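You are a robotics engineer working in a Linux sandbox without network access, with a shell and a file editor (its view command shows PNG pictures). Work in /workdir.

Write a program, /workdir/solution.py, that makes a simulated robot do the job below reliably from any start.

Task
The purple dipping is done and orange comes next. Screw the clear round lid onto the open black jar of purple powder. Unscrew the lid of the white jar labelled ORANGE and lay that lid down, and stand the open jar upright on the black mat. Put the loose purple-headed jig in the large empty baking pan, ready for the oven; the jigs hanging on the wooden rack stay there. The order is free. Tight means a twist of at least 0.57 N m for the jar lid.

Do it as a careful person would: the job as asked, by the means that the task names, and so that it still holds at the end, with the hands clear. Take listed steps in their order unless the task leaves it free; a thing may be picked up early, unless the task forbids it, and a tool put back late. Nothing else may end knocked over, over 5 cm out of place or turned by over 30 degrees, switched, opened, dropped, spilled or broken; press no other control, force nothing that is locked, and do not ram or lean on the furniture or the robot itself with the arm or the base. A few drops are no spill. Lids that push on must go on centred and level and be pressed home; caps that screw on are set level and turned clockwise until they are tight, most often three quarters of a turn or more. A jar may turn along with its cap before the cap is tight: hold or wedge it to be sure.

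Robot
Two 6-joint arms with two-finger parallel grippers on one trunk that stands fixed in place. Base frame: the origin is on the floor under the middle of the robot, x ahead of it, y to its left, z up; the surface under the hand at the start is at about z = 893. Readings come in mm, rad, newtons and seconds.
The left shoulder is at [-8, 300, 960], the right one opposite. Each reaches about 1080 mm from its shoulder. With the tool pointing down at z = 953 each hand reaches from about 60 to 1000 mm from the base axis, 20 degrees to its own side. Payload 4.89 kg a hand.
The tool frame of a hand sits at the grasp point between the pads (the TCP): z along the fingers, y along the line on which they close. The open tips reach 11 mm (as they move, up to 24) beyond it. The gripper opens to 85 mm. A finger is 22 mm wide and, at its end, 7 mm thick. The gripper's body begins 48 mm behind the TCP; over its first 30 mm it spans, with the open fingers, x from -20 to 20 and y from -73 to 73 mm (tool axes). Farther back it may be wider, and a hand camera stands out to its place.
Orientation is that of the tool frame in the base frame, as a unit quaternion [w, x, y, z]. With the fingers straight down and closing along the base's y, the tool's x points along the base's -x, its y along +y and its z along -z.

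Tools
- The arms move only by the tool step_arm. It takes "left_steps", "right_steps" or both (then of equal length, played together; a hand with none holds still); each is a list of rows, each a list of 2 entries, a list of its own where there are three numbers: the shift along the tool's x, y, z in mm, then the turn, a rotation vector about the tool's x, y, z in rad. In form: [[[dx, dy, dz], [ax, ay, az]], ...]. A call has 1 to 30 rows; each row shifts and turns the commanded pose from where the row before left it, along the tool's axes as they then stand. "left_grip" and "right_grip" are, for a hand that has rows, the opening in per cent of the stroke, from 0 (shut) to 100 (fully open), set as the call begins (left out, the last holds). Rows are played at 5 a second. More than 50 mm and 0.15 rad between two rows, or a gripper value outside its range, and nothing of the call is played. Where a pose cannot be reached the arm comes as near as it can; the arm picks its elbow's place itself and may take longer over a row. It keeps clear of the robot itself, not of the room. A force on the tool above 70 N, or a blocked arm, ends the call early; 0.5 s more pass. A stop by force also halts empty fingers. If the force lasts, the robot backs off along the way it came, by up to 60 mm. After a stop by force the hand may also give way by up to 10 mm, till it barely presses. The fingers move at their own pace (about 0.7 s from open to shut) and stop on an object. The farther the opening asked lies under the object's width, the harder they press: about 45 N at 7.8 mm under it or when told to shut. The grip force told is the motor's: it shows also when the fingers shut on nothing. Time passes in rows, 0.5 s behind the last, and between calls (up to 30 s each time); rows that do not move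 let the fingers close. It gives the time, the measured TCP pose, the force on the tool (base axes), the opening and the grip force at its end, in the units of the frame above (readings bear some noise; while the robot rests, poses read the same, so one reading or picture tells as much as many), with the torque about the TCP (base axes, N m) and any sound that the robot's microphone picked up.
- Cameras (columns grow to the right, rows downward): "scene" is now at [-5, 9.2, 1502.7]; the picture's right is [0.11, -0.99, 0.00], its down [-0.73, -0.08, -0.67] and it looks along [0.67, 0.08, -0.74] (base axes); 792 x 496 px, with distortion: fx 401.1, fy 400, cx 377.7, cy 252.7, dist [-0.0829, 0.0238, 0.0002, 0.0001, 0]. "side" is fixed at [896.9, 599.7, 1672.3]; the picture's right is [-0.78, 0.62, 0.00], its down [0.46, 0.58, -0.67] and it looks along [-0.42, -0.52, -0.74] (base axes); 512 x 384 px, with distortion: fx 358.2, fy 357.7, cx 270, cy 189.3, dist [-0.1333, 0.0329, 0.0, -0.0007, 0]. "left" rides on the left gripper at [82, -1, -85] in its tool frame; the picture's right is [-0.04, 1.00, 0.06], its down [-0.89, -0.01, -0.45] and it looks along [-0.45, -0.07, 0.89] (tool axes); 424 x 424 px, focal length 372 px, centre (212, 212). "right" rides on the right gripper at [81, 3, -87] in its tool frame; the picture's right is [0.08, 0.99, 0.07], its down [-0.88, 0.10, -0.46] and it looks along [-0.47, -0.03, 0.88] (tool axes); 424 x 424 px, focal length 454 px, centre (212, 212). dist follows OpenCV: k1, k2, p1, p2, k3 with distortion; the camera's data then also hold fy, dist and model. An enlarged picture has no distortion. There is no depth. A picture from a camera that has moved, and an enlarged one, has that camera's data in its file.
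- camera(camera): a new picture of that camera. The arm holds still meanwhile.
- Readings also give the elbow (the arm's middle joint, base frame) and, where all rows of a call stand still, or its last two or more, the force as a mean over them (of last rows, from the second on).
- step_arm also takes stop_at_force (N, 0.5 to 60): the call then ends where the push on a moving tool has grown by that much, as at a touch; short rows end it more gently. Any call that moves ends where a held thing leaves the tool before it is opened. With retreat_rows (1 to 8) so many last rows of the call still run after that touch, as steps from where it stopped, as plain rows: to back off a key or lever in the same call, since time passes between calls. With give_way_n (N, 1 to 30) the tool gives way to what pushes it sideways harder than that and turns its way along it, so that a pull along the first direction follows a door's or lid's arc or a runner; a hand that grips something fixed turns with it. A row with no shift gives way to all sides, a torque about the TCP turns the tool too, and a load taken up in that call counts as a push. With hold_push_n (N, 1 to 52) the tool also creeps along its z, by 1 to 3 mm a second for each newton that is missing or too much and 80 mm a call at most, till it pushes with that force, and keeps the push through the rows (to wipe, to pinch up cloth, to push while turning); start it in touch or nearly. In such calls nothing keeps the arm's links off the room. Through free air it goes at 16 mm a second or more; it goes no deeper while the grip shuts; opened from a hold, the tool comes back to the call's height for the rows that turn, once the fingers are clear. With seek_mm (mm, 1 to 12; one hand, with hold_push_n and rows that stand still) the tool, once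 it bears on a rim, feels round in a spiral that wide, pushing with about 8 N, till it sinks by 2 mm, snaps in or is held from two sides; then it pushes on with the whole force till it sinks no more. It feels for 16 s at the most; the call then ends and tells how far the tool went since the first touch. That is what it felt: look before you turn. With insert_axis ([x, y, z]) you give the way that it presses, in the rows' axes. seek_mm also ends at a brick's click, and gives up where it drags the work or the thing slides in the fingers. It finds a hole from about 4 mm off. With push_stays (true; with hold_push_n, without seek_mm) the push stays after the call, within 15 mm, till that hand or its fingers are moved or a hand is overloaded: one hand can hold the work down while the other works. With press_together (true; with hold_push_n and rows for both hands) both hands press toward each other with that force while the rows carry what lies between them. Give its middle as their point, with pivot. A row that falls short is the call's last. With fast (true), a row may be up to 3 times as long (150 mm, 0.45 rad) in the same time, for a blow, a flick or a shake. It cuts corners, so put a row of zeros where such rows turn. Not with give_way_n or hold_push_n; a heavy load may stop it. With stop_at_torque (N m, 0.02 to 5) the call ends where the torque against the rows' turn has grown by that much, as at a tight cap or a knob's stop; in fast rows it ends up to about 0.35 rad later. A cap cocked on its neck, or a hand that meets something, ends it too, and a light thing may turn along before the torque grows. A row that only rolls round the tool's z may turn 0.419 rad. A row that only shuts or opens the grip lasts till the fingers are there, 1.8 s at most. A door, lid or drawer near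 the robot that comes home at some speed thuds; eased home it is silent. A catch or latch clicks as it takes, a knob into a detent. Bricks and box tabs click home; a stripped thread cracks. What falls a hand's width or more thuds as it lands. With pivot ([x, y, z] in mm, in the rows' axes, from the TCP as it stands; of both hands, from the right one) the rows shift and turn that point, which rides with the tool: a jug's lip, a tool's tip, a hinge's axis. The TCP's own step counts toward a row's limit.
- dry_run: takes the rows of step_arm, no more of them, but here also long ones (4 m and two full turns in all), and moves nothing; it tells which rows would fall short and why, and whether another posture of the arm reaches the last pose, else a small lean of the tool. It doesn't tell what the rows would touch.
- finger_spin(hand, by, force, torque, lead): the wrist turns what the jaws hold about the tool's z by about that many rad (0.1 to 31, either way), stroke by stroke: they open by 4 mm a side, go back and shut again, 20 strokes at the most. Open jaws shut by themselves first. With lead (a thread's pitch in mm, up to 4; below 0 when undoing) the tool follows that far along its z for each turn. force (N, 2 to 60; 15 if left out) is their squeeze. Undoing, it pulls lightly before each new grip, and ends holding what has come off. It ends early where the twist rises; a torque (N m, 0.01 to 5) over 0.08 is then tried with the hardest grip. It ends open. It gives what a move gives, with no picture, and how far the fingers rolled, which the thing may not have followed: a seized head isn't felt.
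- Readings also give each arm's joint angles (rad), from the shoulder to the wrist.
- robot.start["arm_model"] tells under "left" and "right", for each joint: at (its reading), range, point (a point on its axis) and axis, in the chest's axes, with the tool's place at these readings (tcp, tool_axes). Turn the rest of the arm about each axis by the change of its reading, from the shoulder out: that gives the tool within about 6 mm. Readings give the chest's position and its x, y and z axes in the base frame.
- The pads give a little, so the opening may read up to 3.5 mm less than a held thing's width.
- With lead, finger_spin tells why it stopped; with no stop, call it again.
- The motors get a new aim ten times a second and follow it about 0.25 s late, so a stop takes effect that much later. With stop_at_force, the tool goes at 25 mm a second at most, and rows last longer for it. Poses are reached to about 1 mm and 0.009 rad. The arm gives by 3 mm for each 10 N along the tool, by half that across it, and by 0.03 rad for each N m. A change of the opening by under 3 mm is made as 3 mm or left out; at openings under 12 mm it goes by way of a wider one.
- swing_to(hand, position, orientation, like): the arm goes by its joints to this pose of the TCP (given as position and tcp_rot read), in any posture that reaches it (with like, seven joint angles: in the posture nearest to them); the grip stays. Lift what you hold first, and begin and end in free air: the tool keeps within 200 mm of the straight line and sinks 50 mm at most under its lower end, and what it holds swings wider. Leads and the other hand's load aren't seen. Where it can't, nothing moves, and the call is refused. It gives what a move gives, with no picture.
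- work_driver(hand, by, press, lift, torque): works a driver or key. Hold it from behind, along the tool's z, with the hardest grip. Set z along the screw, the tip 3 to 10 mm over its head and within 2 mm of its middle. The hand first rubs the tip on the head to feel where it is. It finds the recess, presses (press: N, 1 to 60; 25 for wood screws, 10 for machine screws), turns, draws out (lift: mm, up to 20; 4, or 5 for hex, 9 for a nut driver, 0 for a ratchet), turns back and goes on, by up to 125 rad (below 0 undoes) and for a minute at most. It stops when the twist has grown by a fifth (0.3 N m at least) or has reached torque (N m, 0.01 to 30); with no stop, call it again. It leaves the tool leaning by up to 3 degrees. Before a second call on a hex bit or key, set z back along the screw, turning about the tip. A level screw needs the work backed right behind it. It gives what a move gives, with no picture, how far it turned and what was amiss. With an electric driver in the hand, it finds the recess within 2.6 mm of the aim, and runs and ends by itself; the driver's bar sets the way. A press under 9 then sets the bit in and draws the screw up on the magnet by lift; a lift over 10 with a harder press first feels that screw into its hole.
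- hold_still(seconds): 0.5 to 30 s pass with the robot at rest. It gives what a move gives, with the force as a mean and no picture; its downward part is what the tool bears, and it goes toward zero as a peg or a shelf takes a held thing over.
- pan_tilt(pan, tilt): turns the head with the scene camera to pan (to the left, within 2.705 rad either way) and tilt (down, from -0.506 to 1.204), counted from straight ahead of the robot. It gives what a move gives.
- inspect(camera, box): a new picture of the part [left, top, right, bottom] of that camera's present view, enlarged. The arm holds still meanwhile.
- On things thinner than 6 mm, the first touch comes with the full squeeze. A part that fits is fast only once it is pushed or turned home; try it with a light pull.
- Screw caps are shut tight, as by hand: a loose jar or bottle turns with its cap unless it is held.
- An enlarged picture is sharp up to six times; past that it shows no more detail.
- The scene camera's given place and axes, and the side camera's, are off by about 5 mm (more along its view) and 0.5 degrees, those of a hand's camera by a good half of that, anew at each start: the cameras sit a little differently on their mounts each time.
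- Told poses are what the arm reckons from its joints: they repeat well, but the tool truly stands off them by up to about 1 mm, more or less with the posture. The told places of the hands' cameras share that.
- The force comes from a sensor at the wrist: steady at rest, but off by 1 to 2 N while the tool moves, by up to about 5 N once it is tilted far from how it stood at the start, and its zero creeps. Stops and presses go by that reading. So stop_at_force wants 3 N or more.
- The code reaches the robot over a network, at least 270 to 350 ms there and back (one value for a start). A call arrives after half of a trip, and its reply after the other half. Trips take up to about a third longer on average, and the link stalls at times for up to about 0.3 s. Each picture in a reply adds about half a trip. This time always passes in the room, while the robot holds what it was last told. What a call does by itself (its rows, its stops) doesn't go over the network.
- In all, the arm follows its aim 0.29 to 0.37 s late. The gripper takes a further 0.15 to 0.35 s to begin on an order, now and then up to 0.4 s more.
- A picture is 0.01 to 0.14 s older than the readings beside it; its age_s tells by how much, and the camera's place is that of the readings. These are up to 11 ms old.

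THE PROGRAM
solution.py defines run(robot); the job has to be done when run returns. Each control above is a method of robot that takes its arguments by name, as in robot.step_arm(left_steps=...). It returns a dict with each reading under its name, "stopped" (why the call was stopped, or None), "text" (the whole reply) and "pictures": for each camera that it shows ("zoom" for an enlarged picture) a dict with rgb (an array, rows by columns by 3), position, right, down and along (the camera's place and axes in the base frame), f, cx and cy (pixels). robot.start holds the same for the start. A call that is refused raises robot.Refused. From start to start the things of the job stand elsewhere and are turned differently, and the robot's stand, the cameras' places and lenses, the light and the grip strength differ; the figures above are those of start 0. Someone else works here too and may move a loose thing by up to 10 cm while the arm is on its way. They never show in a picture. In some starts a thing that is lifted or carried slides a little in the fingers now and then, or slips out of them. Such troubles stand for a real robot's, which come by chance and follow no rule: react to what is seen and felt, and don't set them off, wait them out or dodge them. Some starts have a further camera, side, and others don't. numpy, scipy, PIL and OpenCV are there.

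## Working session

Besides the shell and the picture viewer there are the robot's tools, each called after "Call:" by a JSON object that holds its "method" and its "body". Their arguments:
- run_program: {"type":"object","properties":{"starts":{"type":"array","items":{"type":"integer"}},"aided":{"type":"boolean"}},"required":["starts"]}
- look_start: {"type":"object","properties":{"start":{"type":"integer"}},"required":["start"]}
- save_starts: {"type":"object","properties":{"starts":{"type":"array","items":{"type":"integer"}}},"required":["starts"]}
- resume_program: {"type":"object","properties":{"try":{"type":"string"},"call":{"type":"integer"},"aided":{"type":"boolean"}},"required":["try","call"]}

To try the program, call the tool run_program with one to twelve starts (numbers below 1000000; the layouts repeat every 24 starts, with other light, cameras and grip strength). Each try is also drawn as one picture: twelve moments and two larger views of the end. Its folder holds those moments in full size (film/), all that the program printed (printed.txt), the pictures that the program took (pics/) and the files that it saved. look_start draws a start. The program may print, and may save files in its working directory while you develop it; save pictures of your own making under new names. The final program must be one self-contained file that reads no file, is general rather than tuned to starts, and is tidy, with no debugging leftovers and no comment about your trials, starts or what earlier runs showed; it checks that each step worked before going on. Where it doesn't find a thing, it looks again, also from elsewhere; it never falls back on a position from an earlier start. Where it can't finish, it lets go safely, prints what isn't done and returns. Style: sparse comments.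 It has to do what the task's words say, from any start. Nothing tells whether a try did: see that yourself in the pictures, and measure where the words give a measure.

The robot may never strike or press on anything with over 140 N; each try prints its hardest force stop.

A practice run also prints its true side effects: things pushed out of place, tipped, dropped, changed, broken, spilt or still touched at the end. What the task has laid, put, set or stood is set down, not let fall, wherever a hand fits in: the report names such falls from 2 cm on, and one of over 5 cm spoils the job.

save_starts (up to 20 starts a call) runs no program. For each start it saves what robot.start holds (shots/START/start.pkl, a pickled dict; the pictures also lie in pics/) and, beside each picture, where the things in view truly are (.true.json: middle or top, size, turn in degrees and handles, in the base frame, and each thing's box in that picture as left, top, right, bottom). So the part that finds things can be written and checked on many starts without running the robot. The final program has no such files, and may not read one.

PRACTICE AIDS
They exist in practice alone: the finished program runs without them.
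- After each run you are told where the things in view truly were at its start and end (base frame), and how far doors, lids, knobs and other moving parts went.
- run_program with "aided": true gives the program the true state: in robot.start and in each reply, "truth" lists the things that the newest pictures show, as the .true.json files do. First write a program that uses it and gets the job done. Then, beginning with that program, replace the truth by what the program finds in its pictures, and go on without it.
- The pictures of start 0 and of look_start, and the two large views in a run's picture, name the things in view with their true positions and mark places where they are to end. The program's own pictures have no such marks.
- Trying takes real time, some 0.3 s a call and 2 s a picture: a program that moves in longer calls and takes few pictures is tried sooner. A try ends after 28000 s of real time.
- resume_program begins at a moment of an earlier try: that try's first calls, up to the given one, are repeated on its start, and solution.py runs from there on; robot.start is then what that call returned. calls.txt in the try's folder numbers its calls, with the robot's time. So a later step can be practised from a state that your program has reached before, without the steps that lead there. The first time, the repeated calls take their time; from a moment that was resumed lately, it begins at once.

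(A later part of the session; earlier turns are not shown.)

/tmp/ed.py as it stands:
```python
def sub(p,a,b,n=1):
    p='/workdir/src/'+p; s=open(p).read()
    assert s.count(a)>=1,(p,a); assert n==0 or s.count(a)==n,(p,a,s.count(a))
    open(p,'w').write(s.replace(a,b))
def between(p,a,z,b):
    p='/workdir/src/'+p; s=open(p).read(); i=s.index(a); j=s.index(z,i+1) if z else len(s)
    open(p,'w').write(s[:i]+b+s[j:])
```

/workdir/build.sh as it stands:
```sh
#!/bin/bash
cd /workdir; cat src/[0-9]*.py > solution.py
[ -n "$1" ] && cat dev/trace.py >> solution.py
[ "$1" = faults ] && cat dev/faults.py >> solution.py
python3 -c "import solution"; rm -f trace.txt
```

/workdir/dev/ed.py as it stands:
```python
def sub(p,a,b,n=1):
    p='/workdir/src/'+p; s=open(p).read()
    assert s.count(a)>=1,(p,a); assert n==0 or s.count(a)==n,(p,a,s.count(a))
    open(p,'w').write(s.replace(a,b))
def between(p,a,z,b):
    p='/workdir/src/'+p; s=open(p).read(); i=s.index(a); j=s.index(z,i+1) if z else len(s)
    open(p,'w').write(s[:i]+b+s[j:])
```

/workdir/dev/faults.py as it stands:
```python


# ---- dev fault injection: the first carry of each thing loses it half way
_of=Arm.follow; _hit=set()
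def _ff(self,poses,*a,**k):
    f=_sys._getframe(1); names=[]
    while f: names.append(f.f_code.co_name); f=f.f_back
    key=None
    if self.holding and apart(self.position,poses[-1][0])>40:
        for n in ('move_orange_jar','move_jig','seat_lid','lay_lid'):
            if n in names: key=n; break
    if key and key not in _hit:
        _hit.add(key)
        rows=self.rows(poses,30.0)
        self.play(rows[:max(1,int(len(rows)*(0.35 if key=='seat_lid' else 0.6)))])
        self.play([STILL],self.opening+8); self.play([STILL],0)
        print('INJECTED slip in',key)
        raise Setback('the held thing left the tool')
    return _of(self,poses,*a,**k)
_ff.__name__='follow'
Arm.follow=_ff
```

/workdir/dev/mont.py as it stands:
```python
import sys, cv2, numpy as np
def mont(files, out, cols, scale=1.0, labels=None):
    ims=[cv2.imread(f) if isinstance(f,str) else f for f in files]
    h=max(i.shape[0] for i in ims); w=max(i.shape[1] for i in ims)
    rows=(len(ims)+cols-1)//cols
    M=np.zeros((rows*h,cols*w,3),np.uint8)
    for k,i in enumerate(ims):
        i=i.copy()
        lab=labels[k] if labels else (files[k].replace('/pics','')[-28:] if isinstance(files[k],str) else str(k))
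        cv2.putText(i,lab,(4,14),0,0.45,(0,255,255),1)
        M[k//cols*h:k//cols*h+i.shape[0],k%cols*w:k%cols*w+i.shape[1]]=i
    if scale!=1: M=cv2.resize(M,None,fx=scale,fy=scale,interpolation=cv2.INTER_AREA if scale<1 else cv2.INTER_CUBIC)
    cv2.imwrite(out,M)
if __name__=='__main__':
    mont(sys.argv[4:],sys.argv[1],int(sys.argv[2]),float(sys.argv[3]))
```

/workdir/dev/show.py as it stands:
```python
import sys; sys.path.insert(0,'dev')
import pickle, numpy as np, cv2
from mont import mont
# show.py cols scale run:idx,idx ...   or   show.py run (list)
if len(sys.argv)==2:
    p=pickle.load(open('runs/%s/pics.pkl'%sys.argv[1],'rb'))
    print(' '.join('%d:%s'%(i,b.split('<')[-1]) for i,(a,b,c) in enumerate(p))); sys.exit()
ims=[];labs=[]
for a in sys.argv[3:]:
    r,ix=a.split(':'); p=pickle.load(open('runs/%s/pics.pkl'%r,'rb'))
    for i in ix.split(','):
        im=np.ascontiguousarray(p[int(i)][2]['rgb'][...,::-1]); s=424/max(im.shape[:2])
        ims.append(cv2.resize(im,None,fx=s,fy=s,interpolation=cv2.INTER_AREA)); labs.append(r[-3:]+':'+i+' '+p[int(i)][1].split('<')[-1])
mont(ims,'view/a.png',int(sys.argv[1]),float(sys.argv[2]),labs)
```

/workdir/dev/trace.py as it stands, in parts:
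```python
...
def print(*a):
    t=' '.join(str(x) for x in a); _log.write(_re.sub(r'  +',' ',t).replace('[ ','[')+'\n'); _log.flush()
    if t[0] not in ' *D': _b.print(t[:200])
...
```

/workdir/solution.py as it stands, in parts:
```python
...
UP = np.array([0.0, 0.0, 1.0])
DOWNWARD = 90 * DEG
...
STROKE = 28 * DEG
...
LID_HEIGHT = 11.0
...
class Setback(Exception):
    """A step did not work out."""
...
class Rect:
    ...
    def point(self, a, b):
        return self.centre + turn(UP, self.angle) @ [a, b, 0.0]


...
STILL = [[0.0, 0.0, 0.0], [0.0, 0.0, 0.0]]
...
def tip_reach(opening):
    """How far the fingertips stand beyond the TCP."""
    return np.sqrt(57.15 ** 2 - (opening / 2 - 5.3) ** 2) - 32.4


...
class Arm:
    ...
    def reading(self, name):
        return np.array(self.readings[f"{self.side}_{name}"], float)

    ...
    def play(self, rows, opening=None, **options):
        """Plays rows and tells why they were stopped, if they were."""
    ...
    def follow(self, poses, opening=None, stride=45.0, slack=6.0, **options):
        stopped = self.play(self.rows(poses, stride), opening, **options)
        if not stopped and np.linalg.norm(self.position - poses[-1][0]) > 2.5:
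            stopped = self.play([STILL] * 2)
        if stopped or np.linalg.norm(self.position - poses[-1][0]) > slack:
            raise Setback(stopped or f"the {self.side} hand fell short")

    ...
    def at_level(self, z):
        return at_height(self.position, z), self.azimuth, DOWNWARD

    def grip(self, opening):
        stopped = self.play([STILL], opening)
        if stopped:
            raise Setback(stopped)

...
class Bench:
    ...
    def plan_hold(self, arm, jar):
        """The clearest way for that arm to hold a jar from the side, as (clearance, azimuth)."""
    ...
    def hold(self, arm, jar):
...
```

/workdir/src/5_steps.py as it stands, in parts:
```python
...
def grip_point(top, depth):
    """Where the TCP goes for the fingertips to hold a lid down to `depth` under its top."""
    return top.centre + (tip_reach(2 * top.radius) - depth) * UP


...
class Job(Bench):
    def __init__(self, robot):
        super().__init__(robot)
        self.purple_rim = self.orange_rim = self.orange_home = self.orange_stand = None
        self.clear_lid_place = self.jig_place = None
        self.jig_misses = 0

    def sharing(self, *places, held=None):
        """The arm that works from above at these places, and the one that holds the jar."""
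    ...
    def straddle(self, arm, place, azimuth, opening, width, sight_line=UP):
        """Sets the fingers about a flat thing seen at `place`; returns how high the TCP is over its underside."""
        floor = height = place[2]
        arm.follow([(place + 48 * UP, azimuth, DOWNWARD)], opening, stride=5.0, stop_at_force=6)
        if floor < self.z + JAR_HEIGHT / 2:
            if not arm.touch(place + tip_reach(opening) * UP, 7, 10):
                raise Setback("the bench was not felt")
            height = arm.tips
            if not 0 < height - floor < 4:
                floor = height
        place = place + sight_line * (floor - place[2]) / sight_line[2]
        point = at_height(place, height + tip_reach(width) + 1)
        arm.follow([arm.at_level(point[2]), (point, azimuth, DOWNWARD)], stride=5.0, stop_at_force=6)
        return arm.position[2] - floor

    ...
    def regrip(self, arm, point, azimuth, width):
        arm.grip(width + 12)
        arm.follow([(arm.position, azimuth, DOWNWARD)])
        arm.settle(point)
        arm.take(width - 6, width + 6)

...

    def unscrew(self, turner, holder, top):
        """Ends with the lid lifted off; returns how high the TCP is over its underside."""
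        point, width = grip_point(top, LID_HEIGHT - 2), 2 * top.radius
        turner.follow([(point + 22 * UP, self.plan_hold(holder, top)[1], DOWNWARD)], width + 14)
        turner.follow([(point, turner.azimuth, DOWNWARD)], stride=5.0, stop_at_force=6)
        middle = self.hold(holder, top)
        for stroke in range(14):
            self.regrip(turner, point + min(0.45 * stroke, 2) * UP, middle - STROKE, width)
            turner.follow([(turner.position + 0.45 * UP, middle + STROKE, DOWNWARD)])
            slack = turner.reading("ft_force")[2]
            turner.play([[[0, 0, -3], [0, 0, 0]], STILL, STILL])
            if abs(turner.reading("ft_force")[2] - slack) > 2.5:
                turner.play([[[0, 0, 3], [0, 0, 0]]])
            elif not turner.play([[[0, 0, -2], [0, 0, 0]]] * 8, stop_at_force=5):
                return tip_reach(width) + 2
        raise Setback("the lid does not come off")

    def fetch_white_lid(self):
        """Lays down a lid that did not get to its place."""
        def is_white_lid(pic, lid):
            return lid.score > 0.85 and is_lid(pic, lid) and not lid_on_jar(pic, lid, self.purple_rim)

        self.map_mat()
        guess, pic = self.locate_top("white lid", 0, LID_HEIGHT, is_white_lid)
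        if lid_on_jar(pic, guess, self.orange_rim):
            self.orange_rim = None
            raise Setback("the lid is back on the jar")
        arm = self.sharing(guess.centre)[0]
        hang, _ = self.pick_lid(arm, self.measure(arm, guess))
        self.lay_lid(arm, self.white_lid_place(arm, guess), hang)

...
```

Call:
{"method": "run_program", "body": {"starts": [517,15006,48013,139]}}

```text
start 517: the program ran to its end; ended at 939 s after 441 calls; force stops 0; side effects: none; picture: runs/034_start517/film.png
truly, at the start (base frame, mm): powder paint jar middle [609.0, -56.0, 922.0], turned 45.0 degrees; powder paint jar middle [719.0, -268.0, 920.0], turned 176.0 degrees; black bench mat top [677.0, 14.0, 891.0], turned -174.0 degrees; freshly painted jig middle [789.0, -197.0, 893.0], turned -173.0 degrees; baking pan middle [572.0, 394.0, 896.0], turned 99.0 degrees; tweezers leg middle [602.0, -175.0, 896.0], turned to -0.0 degrees (shut 0.0, open 4.0); long tweezers middle [610.0, -166.0, 895.0], turned 10.0 degrees; jar lid middle [719.0, -268.0, 949.0], turned 176.0 degrees; jar lid middle [569.0, 60.0, 896.0], turned -174.0 degrees; spare masking pin middle [638.0, -148.0, 892.0], turned -90.0 degrees; spare masking pin middle [624.0, -112.0, 892.0], turned -87.0 degrees; spare masking pin middle [594.0, -14.0, 892.0], turned -66.0 degrees; ball jig middle [668.0, 39.0, 894.0], turned -130.0 degrees; bench mat middle [677.0, 12.0, 889.0], turned -173.0 degrees; ball jig middle [699.0, 45.0, 894.0], turned -168.0 degrees; left oven door middle [852.0, -422.0, 1059.0], turned to 0.0 degrees (shut 0.0, open 105.0)
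truly, at the end (base frame, mm): powder paint jar middle [623.0, -18.0, 924.0], turned 65.0 degrees; powder paint jar middle [719.0, -268.0, 920.0], turned 176.0 degrees; black bench mat top [678.0, 14.0, 891.0], turned -174.0 degrees; freshly painted jig middle [789.0, -197.0, 893.0], turned -173.0 degrees; baking pan middle [572.0, 394.0, 896.0], turned 99.0 degrees; jar lid middle [570.0, 59.0, 896.0], turned 78.0 degrees; spare masking pin middle [594.0, -13.0, 892.0], turned -63.0 degrees; ball jig middle [668.0, 39.0, 894.0], turned -130.0 degrees; bench mat middle [678.0, 12.0, 889.0], turned -173.0 degrees; ball jig middle [699.0, 45.0, 894.0], turned -168.0 degrees; foam-lined jig box lid middle [753.0, 70.0, 913.0], turned to -0.0 degrees (shut 0.0, open 150.0); hard foam pad middle [753.0, 75.0, 900.0], turned -173.0 degrees; spare masking pin middle [624.0, -112.0, 892.0], turned -87.0 degrees; foam-lined jig box middle [751.0, 91.0, 899.0], turned -173.0 degrees; spare masking pin middle [638.0, -148.0, 892.0], turned -90.0 degrees; long tweezers middle [610.0, -166.0, 895.0], turned 10.0 degrees
truly, parts that move: tweezers leg turns from 0 (shut) to 4 (open) degrees: -0 at the start, -0 to -0 on the way, -0 at the end; left oven door turns from 0 (shut) to 105 (open) degrees: 0 at the start, 0 to 0 on the way, 0 at the end; fan switch turns from 0 (shut) to 50 (open) degrees: -0 at the start, -0 to -0 on the way, -0 at the end; flat parts box lid turns from 0 (shut) to 150 (open) degrees: -0 at the start, -0 to -0 on the way, -0 at the end; forceps handle turns from 0 (shut) to 30 (open) degrees: -0 at the start, -0 to -0 on the way, -0 at the end; foam-lined jig box lid turns from 0 (shut) to 150 (open) degrees: -0 at the start, -0 to -0 on the way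, -0 at the end
X 0.0 taps 3 slides -0.5..-0.5 last -0.5 tcp -5.8 top 4.7
X 1.0 taps 7 slides 0.0..0.0 last 0.0 tcp -5.2 top 4.8
X 0.0 taps 2 slides -0.5..0.0 last -0.5 tcp -5.2 top 5.0
X 0.8 taps 2 slides 2.5..2.5 last 2.5 tcp -8.5 top 4.8
X 0.0 taps 2 slides -0.5..0.0 last -0.5 tcp -5.7 top 4.8
X 1.2 taps 2 slides -0.5..0.0 last -0.5 tcp -5.8 top 5.0
X 0.0 taps 4 slides -1.0..-1.0 last -1.0 tcp -2.8 top 6.8

start 15006: the program ran to its end; ended at 1194 s after 584 calls; force stops 0; side effects: none; picture: runs/034_start15006/film.png
truly, at the start (base frame, mm): powder paint jar middle [598.0, 161.0, 786.0], turned 92.0 degrees; powder paint jar middle [698.0, -222.0, 784.0], turned -167.0 degrees; black bench mat top [652.0, 37.0, 756.0], turned -174.0 degrees; freshly painted jig middle [759.0, -167.0, 758.0], turned -173.0 degrees; baking pan middle [538.0, 401.0, 760.0], turned -83.0 degrees; jar lid middle [698.0, -222.0, 812.0], turned -167.0 degrees; tweezers leg middle [580.0, -144.0, 760.0], turned to -0.0 degrees (shut 0.0, open 4.0); long tweezers middle [588.0, -135.0, 759.0], turned 10.0 degrees; jar lid middle [548.0, 81.0, 760.0], turned -174.0 degrees; spare masking pin middle [614.0, -118.0, 757.0], turned -90.0 degrees; foam-lined jig box lid middle [725.0, 90.0, 775.0], turned to -0.0 degrees (shut 0.0, open 150.0); hard foam pad middle [725.0, 94.0, 764.0], turned -173.0 degrees; foam-lined jig box middle [723.0, 111.0, 763.0], turned -173.0 degrees; ball jig middle [643.0, 61.0, 758.0], turned -130.0 degrees; spare masking pin middle [601.0, -84.0, 757.0], turned -88.0 degrees; ball jig middle [673.0, 66.0, 758.0], turned -168.0 degrees
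truly, at the end (base frame, mm): powder paint jar middle [597.0, 167.0, 786.0], turned 16.0 degrees; powder paint jar middle [698.0, -222.0, 784.0], turned -167.0 degrees; black bench mat top [653.0, 37.0, 756.0], turned -174.0 degrees; freshly painted jig middle [759.0, -167.0, 758.0], turned -173.0 degrees; baking pan middle [538.0, 401.0, 760.0], turned -83.0 degrees; jar lid middle [547.0, 80.0, 760.0], turned 141.0 degrees; spare masking pin middle [572.0, 11.0, 757.0], turned -66.0 degrees; ball jig middle [643.0, 61.0, 758.0], turned -130.0 degrees; bench mat middle [653.0, 35.0, 754.0], turned -173.0 degrees; ball jig middle [673.0, 66.0, 758.0], turned -168.0 degrees; foam-lined jig box lid middle [725.0, 90.0, 775.0], turned to -0.0 degrees (shut 0.0, open 150.0); hard foam pad middle [725.0, 94.0, 764.0], turned -173.0 degrees; foam-lined jig box middle [723.0, 111.0, 763.0], turned -173.0 degrees; long tweezers middle [588.0, -135.0, 759.0], turned 10.0 degrees; tweezers leg middle [580.0, -144.0, 760.0], turned to -0.0 degrees (shut 0.0, open 4.0); flat parts box lid middle [749.0, -87.0, 770.0], turned to -0.0 degrees (shut 0.0, open 150.0)
truly, parts that move: tweezers leg turns from 0 (shut) to 4 (open) degrees: -0 at the start, -0 to -0 on the way, -0 at the end; foam-lined jig box lid turns from 0 (shut) to 150 (open) degrees: -0 at the start, -0 to -0 on the way, -0 at the end; left oven door turns from 0 (shut) to 105 (open) degrees: 0 at the start, 0 to 0 on the way, 0 at the end; flat parts box lid turns from 0 (shut) to 150 (open) degrees: -0 at the start, -0 to -0 on the way, -0 at the end; forceps handle turns from 0 (shut) to 30 (open) degrees: -0 at the start, -0 to -0 on the way, -0 at the end; extinguisher strap turns from 0 (shut) to 110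 (open) degrees: 0 at the start, 0 to 0 on the way, 0 at the end; fan switch turns from 0 (shut) to 50 (open) degrees: -0 at the start, -0 to -0 on the way, -0 at the end
X 0.0 taps 8 slides -0.5..0.0 last 0.0 tcp -4.9 top 4.6
X setback the lid did not go over the neck 25 [np.float64(0.0), np.float64(-0.5), np.float64(0.0)]
X 0.0 taps 2 slides -0.5..0.0 last 0.0 tcp -5.0 top 4.7
X 0.8 taps 2 slides -0.5..0.0 last 0.0 tcp -5.6 top 4.6
X 0.0 taps 6 slides 0.0..0.0 last 0.0 tcp -5.4 top 4.6
X 1.2 taps 2 slides -0.5..0.0 last 0.0 tcp -4.5 top 4.6
X 0.0 taps 2 slides -0.5..0.0 last 0.0 tcp -4.9 top 4.7

start 48013: the program ran to its end; ended at 1041 s after 468 calls; force stops 0; side effects: none; picture: runs/034_start48013/film.png
truly, at the start (base frame, mm): powder paint jar middle [609.0, -56.0, 922.0], turned 45.0 degrees; powder paint jar middle [719.0, -268.0, 920.0], turned 176.0 degrees; black bench mat top [677.0, 14.0, 891.0], turned -174.0 degrees; freshly painted jig middle [789.0, -197.0, 893.0], turned -173.0 degrees; baking pan middle [572.0, 394.0, 896.0], turned 99.0 degrees; tweezers leg middle [602.0, -175.0, 896.0], turned to -0.0 degrees (shut 0.0, open 4.0); long tweezers middle [610.0, -166.0, 895.0], turned 10.0 degrees; jar lid middle [569.0, 60.0, 896.0], turned -174.0 degrees; jar lid middle [719.0, -268.0, 949.0], turned 176.0 degrees; spare masking pin middle [638.0, -148.0, 892.0], turned -90.0 degrees; spare masking pin middle [624.0, -112.0, 892.0], turned -87.0 degrees; ball jig middle [668.0, 39.0, 894.0], turned -130.0 degrees; ball jig middle [699.0, 45.0, 894.0], turned -168.0 degrees; foam-lined jig box lid middle [753.0, 70.0, 913.0], turned to -0.0 degrees (shut 0.0, open 150.0); bench mat middle [677.0, 12.0, 889.0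], turned -173.0 degrees; hard foam pad middle [753.0, 75.0, 900.0], turned -173.0 degrees
truly, at the end (base frame, mm): powder paint jar middle [608.0, -74.0, 922.0], turned 0.0 degrees; powder paint jar middle [719.0, -268.0, 920.0], turned 176.0 degrees; black bench mat top [677.0, 13.0, 891.0], turned -174.0 degrees; freshly painted jig middle [789.0, -197.0, 893.0], turned -173.0 degrees; baking pan middle [572.0, 394.0, 896.0], turned 99.0 degrees; jar lid middle [568.0, 60.0, 896.0], turned 150.0 degrees; spare masking pin middle [593.0, -14.0, 892.0], turned -66.0 degrees; ball jig middle [668.0, 39.0, 894.0], turned -130.0 degrees; bench mat middle [678.0, 12.0, 889.0], turned -173.0 degrees; ball jig middle [699.0, 45.0, 894.0], turned -168.0 degrees; foam-lined jig box lid middle [753.0, 70.0, 913.0], turned to -0.0 degrees (shut 0.0, open 150.0); hard foam pad middle [753.0, 75.0, 900.0], turned -173.0 degrees; spare masking pin middle [624.0, -112.0, 892.0], turned -87.0 degrees; foam-lined jig box middle [751.0, 91.0, 899.0], turned -173.0 degrees; spare masking pin middle [638.0, -148.0, 892.0], turned -90.0 degrees; long tweezers middle [610.0, -166.0, 895.0], turned 10.0 degrees
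truly, parts that move: tweezers leg turns from 0 (shut) to 4 (open) degrees: -0 at the start, -0 to -0 on the way, -0 at the end; foam-lined jig box lid turns from 0 (shut) to 150 (open) degrees: -0 at the start, -0 to -0 on the way, -0 at the end; flat parts box lid turns from 0 (shut) to 150 (open) degrees: -0 at the start, -0 to -0 on the way, -0 at the end; fan switch turns from 0 (shut) to 50 (open) degrees: -0 at the start, -0 to -0 on the way, -0 at the end; left oven door turns from 0 (shut) to 105 (open) degrees: 0 at the start, 0 to 0 on the way, 0 at the end; forceps handle turns from 0 (shut) to 30 (open) degrees: -0 at the start, -0 to -0 on the way, -0 at the end
X 0.0 taps 1 slides -0.5..-0.5 last -0.5 tcp -5.5 top 4.8
X 1.0 taps 1 slides -0.5..-0.5 last -0.5 tcp -5.2 top 4.8
X 0.0 taps 2 slides -0.5..0.0 last 0.0 tcp -5.4 top 4.7
X 0.8 taps 2 slides -0.5..-0.5 last -0.5 tcp -5.6 top 4.7
X 0.0 taps 1 slides -0.5..-0.5 last -0.5 tcp -5.4 top 4.9
X 1.2 taps 5 slides -0.5..-0.5 last -0.5 tcp -5.2 top 4.8
X 0.0 taps 1 slides -0.5..-0.5 last -0.5 tcp -5.5 top 4.8

start 139: the program ran to its end; ended at 229 s after 95 calls; force stops 0; side effects: none; picture: runs/034_start139/film.png
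truly, at the start (base frame, mm): powder paint jar middle [588.0, 166.0, 909.0], turned 113.0 degrees; powder paint jar middle [688.0, -276.0, 906.0], turned -173.0 degrees; black bench mat top [644.0, 4.0, 875.0], turned -174.0 degrees; freshly painted jig middle [764.0, -225.0, 877.0], turned -173.0 degrees; baking pan middle [532.0, 370.0, 880.0], turned 172.0 degrees; jar lid middle [528.0, 54.0, 880.0], turned -174.0 degrees; long tweezers middle [593.0, -143.0, 879.0], turned 7.0 degrees; tweezers leg middle [585.0, -152.0, 879.0], turned to -0.0 degrees (shut 0.0, open 4.0); spare masking pin middle [586.0, -131.0, 876.0], turned -88.0 degrees; spare masking pin middle [601.0, -170.0, 876.0], turned -91.0 degrees; spare masking pin middle [554.0, -25.0, 876.0], turned -67.0 degrees; jar lid middle [688.0, -276.0, 938.0], turned -173.0 degrees; ball jig middle [635.0, 31.0, 878.0], turned -130.0 degrees; foam-lined jig box lid middle [727.0, 64.0, 895.0], turned to -0.0 degrees (shut 0.0, open 150.0); ball jig middle [668.0, 37.0, 878.0], turned -169.0 degrees; hard foam pad middle [726.0, 69.0, 884.0], turned -174.0 degrees
truly, at the end (base frame, mm): powder paint jar middle [588.0, 173.0, 909.0], turned 165.0 degrees; powder paint jar middle [688.0, -276.0, 906.0], turned -173.0 degrees; black bench mat top [645.0, 4.0, 875.0], turned -174.0 degrees; freshly painted jig middle [764.0, -225.0, 877.0], turned -173.0 degrees; baking pan middle [532.0, 370.0, 880.0], turned 172.0 degrees; locking forceps middle [600.0, 581.0, 874.0], turned -135.0 degrees; forceps handle middle [628.0, 577.0, 874.0], turned to -0.0 degrees (shut 0.0, open 30.0); fan switch middle [380.0, 705.0, 784.0], turned to -0.0 degrees (shut 0.0, open 50.0); jar lid middle [688.0, -276.0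, 938.0], turned -173.0 degrees; jig with eyes middle [751.0, -575.0, 1205.0], turned 157.0 degrees
truly, parts that move: tweezers leg turns from 0 (shut) to 4 (open) degrees: -0 at the start, -0 to -0 on the way, -0 at the end; foam-lined jig box lid turns from 0 (shut) to 150 (open) degrees: -0 at the start, -0 to -0 on the way, -0 at the end; forceps handle turns from 0 (shut) to 30 (open) degrees: -0 at the start, -0 to -0 on the way, -0 at the end; fan switch turns from 0 (shut) to 50 (open) degrees: -0 at the start, -0 to -0 on the way, -0 at the end; flat parts box lid turns from 0 (shut) to 150 (open) degrees: -0 at the start, -0 to -0 on the way, -0 at the end
X 0.0 taps 1 slides -0.5..-0.5 last -0.5 tcp -5.8 top 5.0
X setback stopped in row 2 (right hand): the force 0 []
```

```bash
cd /workdir && ./build.sh; ls runs | tail -4
```

```text
034_start139
034_start15006
034_start48013
034_start517
```

```bash
cd /workdir; grep -A26 "X 0.0 taps 1" runs/034_start139/trace.txt | sed 's/<_run//' | cut -c1-135
```

```text
X 0.0 taps 1 slides -0.5..-0.5 last -0.5 tcp -5.8 top 5.0
 124.4 r unscrew [587.6 165.7 977.6] az 270 gap 80.3/0 F [0.5 -0.3 -0.1] Tz 0.01 
 126.4 r unscrew [587.5 165.3 955.8] az 270 gap 80.3/0 F [0.4 0.5 0. ] Tz 0.01 
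* plan_hold 30 4.71 
 131.1 l hold<unscrew [587.7 237.2 937.1] az 270 gap 85.0/0 F [2.1 0.1 0.9] Tz -0.29 
 135.1 l hold<unscrew [588.1 173.8 907.1] az 270 gap 85.0/0 F [2.2 0.3 0.3] Tz -0.33 
 137.6 l grip<take<hold [587.9 174. 907.3] az 270 gap 55.4/40 F [2.6 0.7 0.5] Tz -0.38 
 139.4 r grip<regrip<unscrew [587.5 165.5 955.9] az 270 gap 77.2/0 F [0.4 0.2 -0.7] Tz 0.00 
 141.3 r regrip<unscrew [587.4 165.7 955.9] az 242 gap 77.2/0 F [0.4 0. -0.5] Tz 0.00 
 143.8 r grip<take<regrip [588.2 165.2 956.7] az 242 gap 64.0/40 F [1.1 0.1 1.7] Tz -0.01 
 146.4 r unscrew [587.1 168.8 958.2] az 297 gap 64.0/40 F [-1.2 7.4 0.6] Tz -0.70 
 147.9 r unscrew [587.3 168.7 958.2] az 297 gap 64.0/40 F [-1. 7.3 0.6] Tz -0.66 
 149.6 r unscrew [587.2 167.5 960.1] az 298 gap 64.0/39 F [1.4 6.5 -0.8] Tz 0.00 
 152.2 r unscrew [587.8 165.6 976.4] az 298 gap 64.0/39 F [1.3 0.3 -1.1] Tz -0.01 
 154.4 l grip<let_go [587.5 172.6 907.5] az 270 gap 85.0/0 F [2.4 0.5 0.6] Tz -0.33 
 156.5 l let_go [588.1 237.2 937.4] az 270 gap 85.0/0 F [2.1 0.5 1.7] Tz -0.32 
 157.9 l rise<park<let_go [587.8 237.2 997.9] az 270 gap 85.0/0 F [1.5 1.2 1. ] Tz -0.26 
 161.7 l park<let_go [331.1 481.2 1152.6] az 180 gap 85.0/0 F [0.3 -0.1 0.5] Tz 0.00 
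 163.0 r leave_jar [588. 165.6 978. ] az 298 gap 64.0/40 F [0.6 0. -1.6] Tz -0.01 
 165.2 r leave_jar [539.3 76.8 978.2] az 260 gap 64.0/39 F [0.4 0.8 -0.4] Tz -0.01 
 168.5 r carry<lay_lid [539.6 77.3 927.1] az 260 gap 64.0/40 F [0.4 0.3 -0.7] Tz 0.01 
 171.6 r carry<lay_lid [527.5 54.1 927.5] az 190 gap 64.0/39 F [0.7 0.3 -0.5] Tz 0.00 
 173.7 r touch<set_down<lay_lid [526.2 54.2 903.1] az 190 gap 64.0/40 F [0.4 0.2 -0.1] Tz 0.01 
 176.3 r touch<set_down<lay_lid [527.4 54.2 895.3] az 190 gap 64.0/39 F [0.1 0. 0.1] Tz 0.01 STOP
 177.9 r grip<set_down<lay_lid [527.5 54.3 895.3] az 190 gap 78.8/0 F [0.2 -0.1 -0.4] Tz 0.01 
 179.6 r rise<travel<sight [526.5 54.2 998.5] az 190 gap 78.8/0 F [0.7 0.6 -0.4] Tz 0.00 
 181.6 r travel<sight<lay_lid [527.6 54.4 998.3] az 190 gap 85.0/0 F [0.5 0.5 -0.4] Tz -0.01 
```

```bash
cd /workdir && grep -B9 "X setback" runs/034_start139/trace.txt | sed 's/<_run//' | cut -c1-135; python3 - <<'E'
import glob,re
for f in sorted(glob.glob('runs/0*/trace.txt')):
    if not 19<=int(f[5:8])<=24: continue
    T=[float(re.search(r'Tz (\S+)',l)[1]) for l in open(f) if re.search(r' [rl] unscrew<',l)]
    print(f[5:-10],len(T)//3,min(T),T[-6::3],end='; ')
E
```

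```text
 207.7 r travel<sight<measure [587.8 165.8 1012.6] az 225 gap 85.0/0 F [0.9 0.4 -0.4] Tz 0.01 
* sight Disc[587.2 173. 942.3] r29.3 s0.99 
* measure Disc[587. 172.8 942.3] r29.3 s0.00 
 210.4 r travel<sight<pick_lid [525.6 53.7 998.2] az 190 gap 85.0/0 F [0.9 0.1 -0.6] Tz 0.01 
* sight Disc[526.6 54. 884.6] r32.8 s1.00 
 215.4 r straddle<pick_lid<seat_lid [526.9 54.6 921.7] az 190 gap 80.3/0 F [0.4 0.6 -0.8] Tz 0.02 
 217.7 r touch<straddle<pick_lid [527.4 53.6 893.1] az 190 gap 80.3/0 F [0.8 0.2 0.1] Tz 0.01 
 220.1 r touch<straddle<pick_lid [527. 53.7 887.4] az 190 gap 79.2/0 F [0.9 0.2 0.5] Tz 0.01 STOP
 221.4 r straddle<pick_lid<seat_lid [527. 53.6 887. ] az 190 gap 80.3/0 F [0.3 0.1 1.3] Tz 0.02 STOP
X setback stopped in row 2 (right hand): the force 0 []
019_start1008 5 -0.04 [-0.04, -0.02]; 019_start10089 5 -0.04 [-0.03, -0.01]; 019_start11098 5 -0.03 [-0.01, 0.0]; 019_start12107 5 -0.04 [-0.04, 0.01]; 019_start2017 6 -0.03 [-0.01, 0.0]; 019_start3026 5 -0.02 [-0.01, 0.02]; 019_start4035 5 -0.08 [-0.08, 0.0]; 019_start5044 5 -0.03 [-0.01, 0.0]; 019_start6053 6 -0.06 [-0.02, 0.0]; 019_start7062 5 -0.02 [0.02, 0.02]; 019_start8071 5 -0.02 [0.01, 0.02]; 019_start9080 5 -0.03 [-0.02, 0.02]; 021_start48013 6 -0.09 [-0.03, -0.02]; 021_start840022 5 -0.03 [-0.03, 0.0]; 022_start301 5 -0.04 [-0.04, -0.02]; 022_start3026 5 -0.02 [-0.01, 0.0]; 022_start310 5 -0.06 [-0.04, -0.01]; 022_start319 5 -0.09 [-0.06, -0.03]; 022_start356 5 -0.07 [-0.07, -0.04]; 022_start48013 5 -0.09 [-0.08, -0.02]; 024_start15006 5 0.0 [0.01, 0.0]; 024_start517 5 -0.02 [0.0, -0.02]; 
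```

```bash
cd /workdir && python3 - <<'E'
import sys; sys.path.insert(0,'dev')
from ed import *
sub('5_steps.py','''        arm.follow([arm.at_level(point[2]), (point, azimuth, DOWNWARD)], stride=5.0, stop_at_force=6)
''','''        arm.follow([arm.at_level(point[2])])
        arm.follow([(point, azimuth, DOWNWARD)], stride=5.0, stop_at_force=6)
''')
E
cat > dev/faults2.py <<'E'

# ---- dev faults: clear lid left on the rim, setback at the first hold, white lid put back on its jar
_hit=set()
_ot=Arm.touch
def _ft(self,point,above,below):
    if _sys._getframe(1).f_code.co_name=='seat_lid' and 'rim' not in _hit:
        _hit.add('rim'); _ot(self,point+[1.4,1.4,0],above,below); self.grip(self.opening+12)
        raise Setback('INJECTED lid left on rim')
    return _ot(self,point,above,below)
Arm.touch=_ft
_oh=Job.hold
def _fh(self,*a):
    if 'hold' not in _hit:
        _hit.add('hold'); raise Setback('INJECTED hold')
    return _oh(self,*a)
Job.hold=_fh
_ol=Job.leave_jar
def _fl(self,arm,*a):
    if _sys._getframe(1).f_code.co_name=='open_orange_jar' and 'white' not in _hit:
        _hit.add('white'); arm.grip(arm.opening+10); raise Setback('INJECTED white lid back')
    return _ol(self,arm,*a)
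Job.leave_jar=_fl
E
./build.sh dev; cat dev/faults2.py >> solution.py
```

```text
(no output)
```

Call:
{"method": "run_program", "body": {"starts": [517,120,127]}}

```text
start 517: the program ran to its end; ended at 892 s after 439 calls; force stops 0; side effects: none; picture: runs/035_start517/film.png
truly, at the start (base frame, mm): powder paint jar middle [609.0, -56.0, 922.0], turned 45.0 degrees; powder paint jar middle [719.0, -268.0, 920.0], turned 176.0 degrees; black bench mat top [677.0, 14.0, 891.0], turned -174.0 degrees; freshly painted jig middle [789.0, -197.0, 893.0], turned -173.0 degrees; baking pan middle [572.0, 394.0, 896.0], turned 99.0 degrees; tweezers leg middle [602.0, -175.0, 896.0], turned to -0.0 degrees (shut 0.0, open 4.0); long tweezers middle [610.0, -166.0, 895.0], turned 10.0 degrees; jar lid middle [719.0, -268.0, 949.0], turned 176.0 degrees; jar lid middle [569.0, 60.0, 896.0], turned -174.0 degrees; spare masking pin middle [638.0, -148.0, 892.0], turned -90.0 degrees; spare masking pin middle [624.0, -112.0, 892.0], turned -87.0 degrees; spare masking pin middle [594.0, -14.0, 892.0], turned -66.0 degrees; ball jig middle [668.0, 39.0, 894.0], turned -130.0 degrees; bench mat middle [677.0, 12.0, 889.0], turned -173.0 degrees; ball jig middle [699.0, 45.0, 894.0], turned -168.0 degrees; left oven door middle [852.0, -422.0, 1059.0], turned to 0.0 degrees (shut 0.0, open 105.0)
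truly, at the end (base frame, mm): powder paint jar middle [610.0, -56.0, 922.0], turned 44.0 degrees; powder paint jar middle [624.0, 147.0, 922.0], turned -133.0 degrees; black bench mat top [678.0, 14.0, 891.0], turned -174.0 degrees; freshly painted jig middle [554.0, 361.0, 896.0], turned -175.0 degrees; baking pan middle [572.0, 394.0, 896.0], turned 99.0 degrees; fan switch middle [427.0, 665.0, 798.0], turned to -0.0 degrees (shut 0.0, open 50.0); locking forceps middle [590.0, 646.0, 890.0], turned -126.0 degrees; forceps handle middle [616.0, 646.0, 890.0], turned to -0.0 degrees (shut 0.0, open 30.0)
truly, parts that move: tweezers leg turns from 0 (shut) to 4 (open) degrees: -0 at the start, -0 to -0 on the way, -0 at the end; left oven door turns from 0 (shut) to 105 (open) degrees: 0 at the start, 0 to 0 on the way, 0 at the end; fan switch turns from 0 (shut) to 50 (open) degrees: -0 at the start, -0 to -0 on the way, -0 at the end; flat parts box lid turns from 0 (shut) to 150 (open) degrees: -0 at the start, -0 to -0 on the way, -0 at the end; forceps handle turns from 0 (shut) to 30 (open) degrees: -0 at the start, -0 to -0 on the way, -0 at the end; foam-lined jig box lid turns from 0 (shut) to 150 (open) degrees: -0 at the start, -0 to -0 on the way, -0 at the end
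Setback in shut_purple_jar: INJECTED lid left on rim
Setback in shut_purple_jar: a thing is not where it was seen
Setback in shut_purple_jar: the lid did not go over the neck
Setback in shut_purple_jar: INJECTED hold
The purple jar is shut with 0.82 N m.
Setback in open_orange_jar: INJECTED white lid back
Setback in open_orange_jar: the lid is back on the jar

start 120: the program ran to its end; ended at 866 s after 387 calls; force stops 0; side effects: none; picture: runs/035_start120/film.png
truly, at the start (base frame, mm): powder paint jar middle [523.0, -172.0, 930.0], turned 94.0 degrees; powder paint jar middle [591.0, -389.0, 928.0], turned -175.0 degrees; black bench mat top [616.0, -109.0, 895.0], turned 178.0 degrees; freshly painted jig middle [704.0, -356.0, 898.0], turned 179.0 degrees; baking pan middle [562.0, 284.0, 901.0], turned 6.0 degrees; jar lid middle [591.0, -389.0, 960.0], turned -175.0 degrees; tweezers leg middle [518.0, -316.0, 900.0], turned to -0.0 degrees (shut 0.0, open 4.0); long tweezers middle [529.0, -310.0, 900.0], turned -11.0 degrees; spare masking pin middle [547.0, -278.0, 897.0], turned -99.0 degrees; spare masking pin middle [538.0, -237.0, 897.0], turned -96.0 degrees; flat parts box lid middle [705.0, -265.0, 912.0], turned to -0.0 degrees (shut 0.0, open 150.0); jar lid middle [505.0, -41.0, 901.0], turned 178.0 degrees; flat parts box middle [704.0, -262.0, 901.0], turned -149.0 degrees; split ring middle [710.0, -268.0, 900.0], turned 178.0 degrees; left oven door middle [737.0, -611.0, 1066.0], turned to 0.0 degrees (shut 0.0, open 105.0); split ring middle [737.0, -257.0, 900.0], turned 178.0 degrees
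truly, at the end (base frame, mm): powder paint jar middle [523.0, -172.0, 930.0], turned 93.0 degrees; powder paint jar middle [557.0, 34.0, 930.0], turned 43.0 degrees; black bench mat top [616.0, -109.0, 895.0], turned 178.0 degrees; freshly painted jig middle [559.0, 283.0, 901.0], turned 175.0 degrees; baking pan middle [562.0, 284.0, 901.0], turned 6.0 degrees; tweezers leg middle [518.0, -316.0, 900.0], turned to -0.0 degrees (shut 0.0, open 4.0); long tweezers middle [529.0, -311.0, 900.0], turned -11.0 degrees; spare masking pin middle [547.0, -279.0, 897.0], turned -99.0 degrees; jar lid middle [523.0, -172.0, 963.0], turned -93.0 degrees; spare masking pin middle [538.0, -237.0, 897.0], turned -96.0 degrees; forceps handle middle [607.0, 553.0, 895.0], turned to -0.0 degrees (shut 0.0, open 30.0); locking forceps middle [618.0, 579.0, 895.0], turned 122.0 degrees; jig with eyes middle [642.0, -710.0, 1239.0], turned 149.0 degrees; fan switch middle [447.0, 639.0, 801.0], turned to -0.0 degrees (shut 0.0, open 50.0)
truly, parts that move: tweezers leg turns from 0 (shut) to 4 (open) degrees: -0 at the start, -0 to -0 on the way, -0 at the end; flat parts box lid turns from 0 (shut) to 150 (open) degrees: -0 at the start, -0 to -0 on the way, -0 at the end; left oven door turns from 0 (shut) to 105 (open) degrees: 0 at the start, 0 to 0 on the way, 0 at the end; forceps handle turns from 0 (shut) to 30 (open) degrees: -0 at the start, -0 to -0 on the way, -0 at the end; foam-lined jig box lid turns from 0 (shut) to 150 (open) degrees: -0 at the start, -0 to -0 on the way, -0 at the end; fan switch turns from 0 (shut) to 50 (open) degrees: -0 at the start, -0 to -0 on the way, -0 at the end
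Setback in shut_purple_jar: INJECTED lid left on rim
Setback in shut_purple_jar: INJECTED hold
The purple jar is shut with 0.85 N m.
Setback in open_orange_jar: INJECTED white lid back
Setback in open_orange_jar: the lid is back on the jar
Setback in open_orange_jar: the right hand fell short
Setback in open_orange_jar: stopped in row 1 (left hand): the held thing left the tool; the commanded pose is now the measured one

start 127: the program ran to its end; ended at 864 s after 397 calls; force stops 0; side effects: none; picture: runs/035_start127/film.png
truly, at the start (base frame, mm): powder paint jar middle [551.0, -56.0, 874.0], turned -170.0 degrees; powder paint jar middle [671.0, -267.0, 871.0], turned -176.0 degrees; black bench mat top [658.0, 7.0, 843.0], turned -178.0 degrees; freshly painted jig middle [753.0, -203.0, 845.0], turned -177.0 degrees; baking pan middle [551.0, 407.0, 848.0], turned 150.0 degrees; jar lid middle [671.0, -267.0, 900.0], turned -176.0 degrees; left oven door middle [799.0, -425.0, 1004.0], turned to 0.0 degrees (shut 0.0, open 105.0); jar lid middle [556.0, 59.0, 848.0], turned -178.0 degrees; tweezers leg middle [574.0, -170.0, 847.0], turned to -0.0 degrees (shut 0.0, open 4.0); long tweezers middle [582.0, -162.0, 847.0], turned 6.0 degrees; powder paint jar middle [941.0, -431.0, 1185.0], turned -166.0 degrees; jar lid middle [941.0, -431.0, 1213.0], turned -166.0 degrees; wooden jig rack middle [656.0, -642.0, 1077.0], turned -117.0 degrees; spare masking pin middle [610.0, -147.0, 844.0], turned -94.0 degrees; spare masking pin middle [576.0, -14.0, 844.0], turned -70.0 degrees; skirted bass jig middle [932.0, -431.0, 1238.0], turned -178.0 degrees
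truly, at the end (base frame, mm): powder paint jar middle [552.0, -58.0, 874.0], turned -170.0 degrees; powder paint jar middle [613.0, 113.0, 874.0], turned -175.0 degrees; black bench mat top [659.0, 7.0, 843.0], turned -178.0 degrees; freshly painted jig middle [558.0, 413.0, 848.0], turned 171.0 degrees; baking pan middle [551.0, 407.0, 848.0], turned 150.0 degrees; forceps handle middle [587.0, 518.0, 842.0], turned to -0.0 degrees (shut 0.0, open 30.0); locking forceps middle [584.0, 543.0, 842.0], turned 149.0 degrees; jig with eyes middle [674.0, -616.0, 1167.0], turned 153.0 degrees; jig with eyes middle [651.0, -662.0, 1167.0], turned 153.0 degrees; extinguisher strap middle [471.0, -801.0, 1082.0], turned to 0.0 degrees (shut 0.0, open 110.0); jig with eyes middle [722.0, -519.0, 1167.0], turned 153.0 degrees; wooden jig rack middle [656.0, -642.0, 1077.0], turned -117.0 degrees; fan switch middle [459.0, 652.0, 755.0], turned to -0.0 degrees (shut 0.0, open 50.0); fire extinguisher middle [453.0, -837.0, 1075.0], turned -178.0 degrees
truly, parts that move: left oven door turns from 0 (shut) to 105 (open) degrees: 0 at the start, 0 to 0 on the way, 0 at the end; tweezers leg turns from 0 (shut) to 4 (open) degrees: -0 at the start, -0 to -0 on the way, -0 at the end; forceps handle turns from 0 (shut) to 30 (open) degrees: -0 at the start, -0 to -0 on the way, -0 at the end; extinguisher strap turns from 0 (shut) to 110 (open) degrees: 0 at the start, 0 to 0 on the way, 0 at the end; fan switch turns from 0 (shut) to 50 (open) degrees: -0 at the start, -0 to -0 on the way, -0 at the end; foam-lined jig box lid turns from 0 (shut) to 150 (open) degrees: -0 at the start, -0 to -0 on the way, -0 at the end; flat parts box lid turns from 0 (shut) to 150 (open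) degrees: -0 at the start, -0 to -0 on the way, -0 at the end
Setback in shut_purple_jar: INJECTED lid left on rim
Setback in shut_purple_jar: INJECTED hold
The purple jar is shut with 1.11 N m.
Setback in open_orange_jar: INJECTED white lid back
Setback in open_orange_jar: the lid is back on the jar
Setback in open_orange_jar: the right hand closed to 32 mm
Setback in open_orange_jar: the right hand closed to 24 mm
Setback in open_orange_jar: the orange jar is not in sight
Setback in open_orange_jar: the orange jar is not in sight
Not done: unscrewing the orange jar's lid and laying it down.
Setback in check_orange_jar: the jar is not open
Setback in check_orange_jar: the jar is not open
Not done: standing the open orange jar on the mat.
```

```bash
cd /workdir && ./build.sh; ls runs | tail -3
```

```text
035_start120
035_start127
035_start517
```

```bash
cd /workdir; grep -B7 -A5 "closed to 32" runs/035_start127/trace.txt | cut -c1-135; grep "feel Disc" runs/035_start127/trace.txt | tail -4; grep -B3 "fell short" runs/035_start120/trace.txt | cut -c1-135 | head -6;  grep "feel Disc" runs/035_start120/trace.txt | tail -5; python3 dev/show.py 035_start127 | tr '\n' ';' | grep -o "[0-9]* right[^;]*approach[^;]*" | cut -c1-12 | tr '\n' ';'
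```

```text
 557.2 r grip<take<regrip [610.6 117.2 925.7] az 248 gap 58.1/55 F [-0.6 -0.4 0. ] Tz 0.02 
 559.6 r unscrew<open_orange_jar [610. 116.5 927.1] az 304 gap 58.1/54 F [-2.2 -2.9 2.6] Tz -0.06 
 561.1 r unscrew<open_orange_jar [610.3 116.8 927.5] az 304 gap 58.1/55 F [-0.2 -3.5 -1.1] Tz -0.02 
 562.3 r unscrew<open_orange_jar [611.2 116.9 926.4] az 304 gap 58.1/55 F [1.1 -3.8 1. ] Tz 0.01 
 563.6 r grip<regrip<unscrew [610.4 117.5 925.7] az 304 gap 70.4/0 F [-0.3 -0.7 -0.2] Tz 0.03 
 565.9 r regrip<unscrew<open_orange_jar [610.3 117.2 925.4] az 248 gap 70.4/0 F [-0.1 -0.3 0. ] Tz 0.04 
 568.5 r grip<take<regrip [612.2 117. 934.1] az 248 gap 31.6/52 F [2.1 -4.7 15.2] Tz 0.02 
Setback in open_orange_jar: the right hand closed to 32 mm
 569.6 r let_go<clear_hands [612.2 117.1 934.3] az 248 gap 31.6/50 F [2.6 -4.4 13.2] Tz 0.01 
 571.2 r touch<_ft<let_go [612.2 116.6 938.4] az 248 gap 27.2/27 F [1.2 -2.4 6.8] Tz 0.02 STOP
 574.0 r grip<let_go<clear_hands [612.1 117.4 942.1] az 248 gap 41.5/0 F [-0.5 -0.8 -0.2] Tz 0.04 
 575.1 r rise<park<let_go [610.9 117.3 959.4] az 248 gap 41.5/0 F [-0.3 -0.3 -0.8] Tz 0.01 
 576.5 r rise<park<let_go [610.9 117.2 959.2] az 248 gap 41.5/0 F [-0.3 -0.5 -0.9] Tz 0.02 
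* feel Disc[670.3 -267.4 904.3] r29.4 s0.96 
* feel Disc[608.6 118.1 906.4] r30.7 s1.00 
* feel Disc[613.6 116.9 913.8] r30.0 s0.80 
* feel Disc[609.9 118.4 914.1] r30.0 s0.75 
 505.0 r grip<take<regrip [547.9 -51.4 979.7] az 230 gap 65.5/79 F [0.4 0.9 3.1] Tz -0.01 
 508.1 r unscrew<open_orange_jar [548.5 -58.1 980.7] az 281 gap 65.5/79 F [-3.8 -17.5 5.2] Tz -2.38 
 509.6 r unscrew<open_orange_jar [548.2 -58. 980.7] az 281 gap 65.5/80 F [-4.5 -17.7 5.7] Tz -2.38 
Setback in open_orange_jar: the right hand fell short
* feel Disc[552.9 -51.3 970.2] r35.6 s0.98 
* feel Disc[551.5 -61.3 970.4] r35.6 s0.95 
* feel Disc[593.4 29.4 970.4] r33.3 s1.00 
* feel Disc[628.6 -24.6 969.6] r35.4 s0.97 
* feel Disc[557.1 33. 969.4] r33.3 s1.00 
```

```bash
cd /workdir && python3 - <<'E'
import glob,re,numpy as np
A=[]
for f in sorted(glob.glob('runs/0*/trace.txt')):
    if not 19<=int(f[5:8])<=24: continue
    F=[float(re.search(r'F \[([^\]]*)\]',l)[1].split()[2]) for l in open(f) if re.search(r' [rl] unscrew<',l)]
    pulls=np.array(F[3::3])-F[1]; A.append((pulls[:-1].max(),pulls[:-1].min(),pulls[-1]))
print(np.round(np.array(A).T,1))
import sys; sys.path.insert(0,'dev')
from ed import *
between('5_steps.py','    def unscrew(','    def fetch_white_lid','''    def unscrew(self, turner, holder, top):
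        """Ends with the lid lifted off; returns how high the TCP is over its underside."""
        def comes_off():
            turner.play([[[0, 0, -3], [0, 0, 0]], STILL, STILL])
            if turner.reading("ft_force")[2] < slack - 2.5:
                turner.play([[[0, 0, 3], [0, 0, 0]]])
                return False
            return not turner.play([[[0, 0, -2], [0, 0, 0]]] * 8, stop_at_force=5)

        point, width = grip_point(top, LID_HEIGHT - 2), 2 * top.radius
        turner.follow([(point + 22 * UP, self.plan_hold(holder, top)[1], DOWNWARD)], width + 14)
        turner.follow([(point, turner.azimuth, DOWNWARD)], stride=5.0, stop_at_force=6)
        middle = self.hold(holder, top)
        slack = turner.reading("ft_force")[2]
        for stroke in range(14):
            self.regrip(turner, point + min(0.45 * stroke, 2) * UP, middle - STROKE, width)
            if stroke or not self.orange_was_open:
                turner.follow([(turner.position + 0.45 * UP, middle + STROKE, DOWNWARD)])
            if comes_off():
                return tip_reach(width) + 2
        raise Setback("the lid does not come off")

''')
sub('5_steps.py','''            self.orange_rim = None
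''','''            self.orange_rim, self.orange_was_open = None, True
''')
sub('5_steps.py','''        self.jig_misses = 0

    def sharing''','''        self.orange_was_open = False
        self.jig_misses = 0

    def sharing''')
E
./build.sh dev; sed "s/^_hit=set()/_hit={'rim','hold'}/" dev/faults2.py >> solution.py
```

```text
[[-4.1 -3.7 -4.3 -4.9 -2.3 -4.2 -4.1 -4.3 -1.3 -4.2 -3.4 -4.6 -0.9 -3.6
  -3.8 -3.5 -4.1 -5.2 -5.3 -4.1 -3.8 -4.9]
 [-5.2 -4.5 -6.2 -5.8 -4.9 -4.9 -6.2 -5.9 -6.9 -5.9 -5.3 -5.4 -5.3 -5.6
  -4.6 -6.7 -5.2 -5.6 -6.6 -5.4 -4.9 -6.3]
 [-0.4 -0.5  0.2 -0.3 -1.6 -0.5 -0.1 -1.2 -1.1 -0.3 -0.3  0.  -1.1 -0.7
  -1.6 -0.8 -0.5 -0.4 -0.3 -0.6 -0.8 -1.4]]
```

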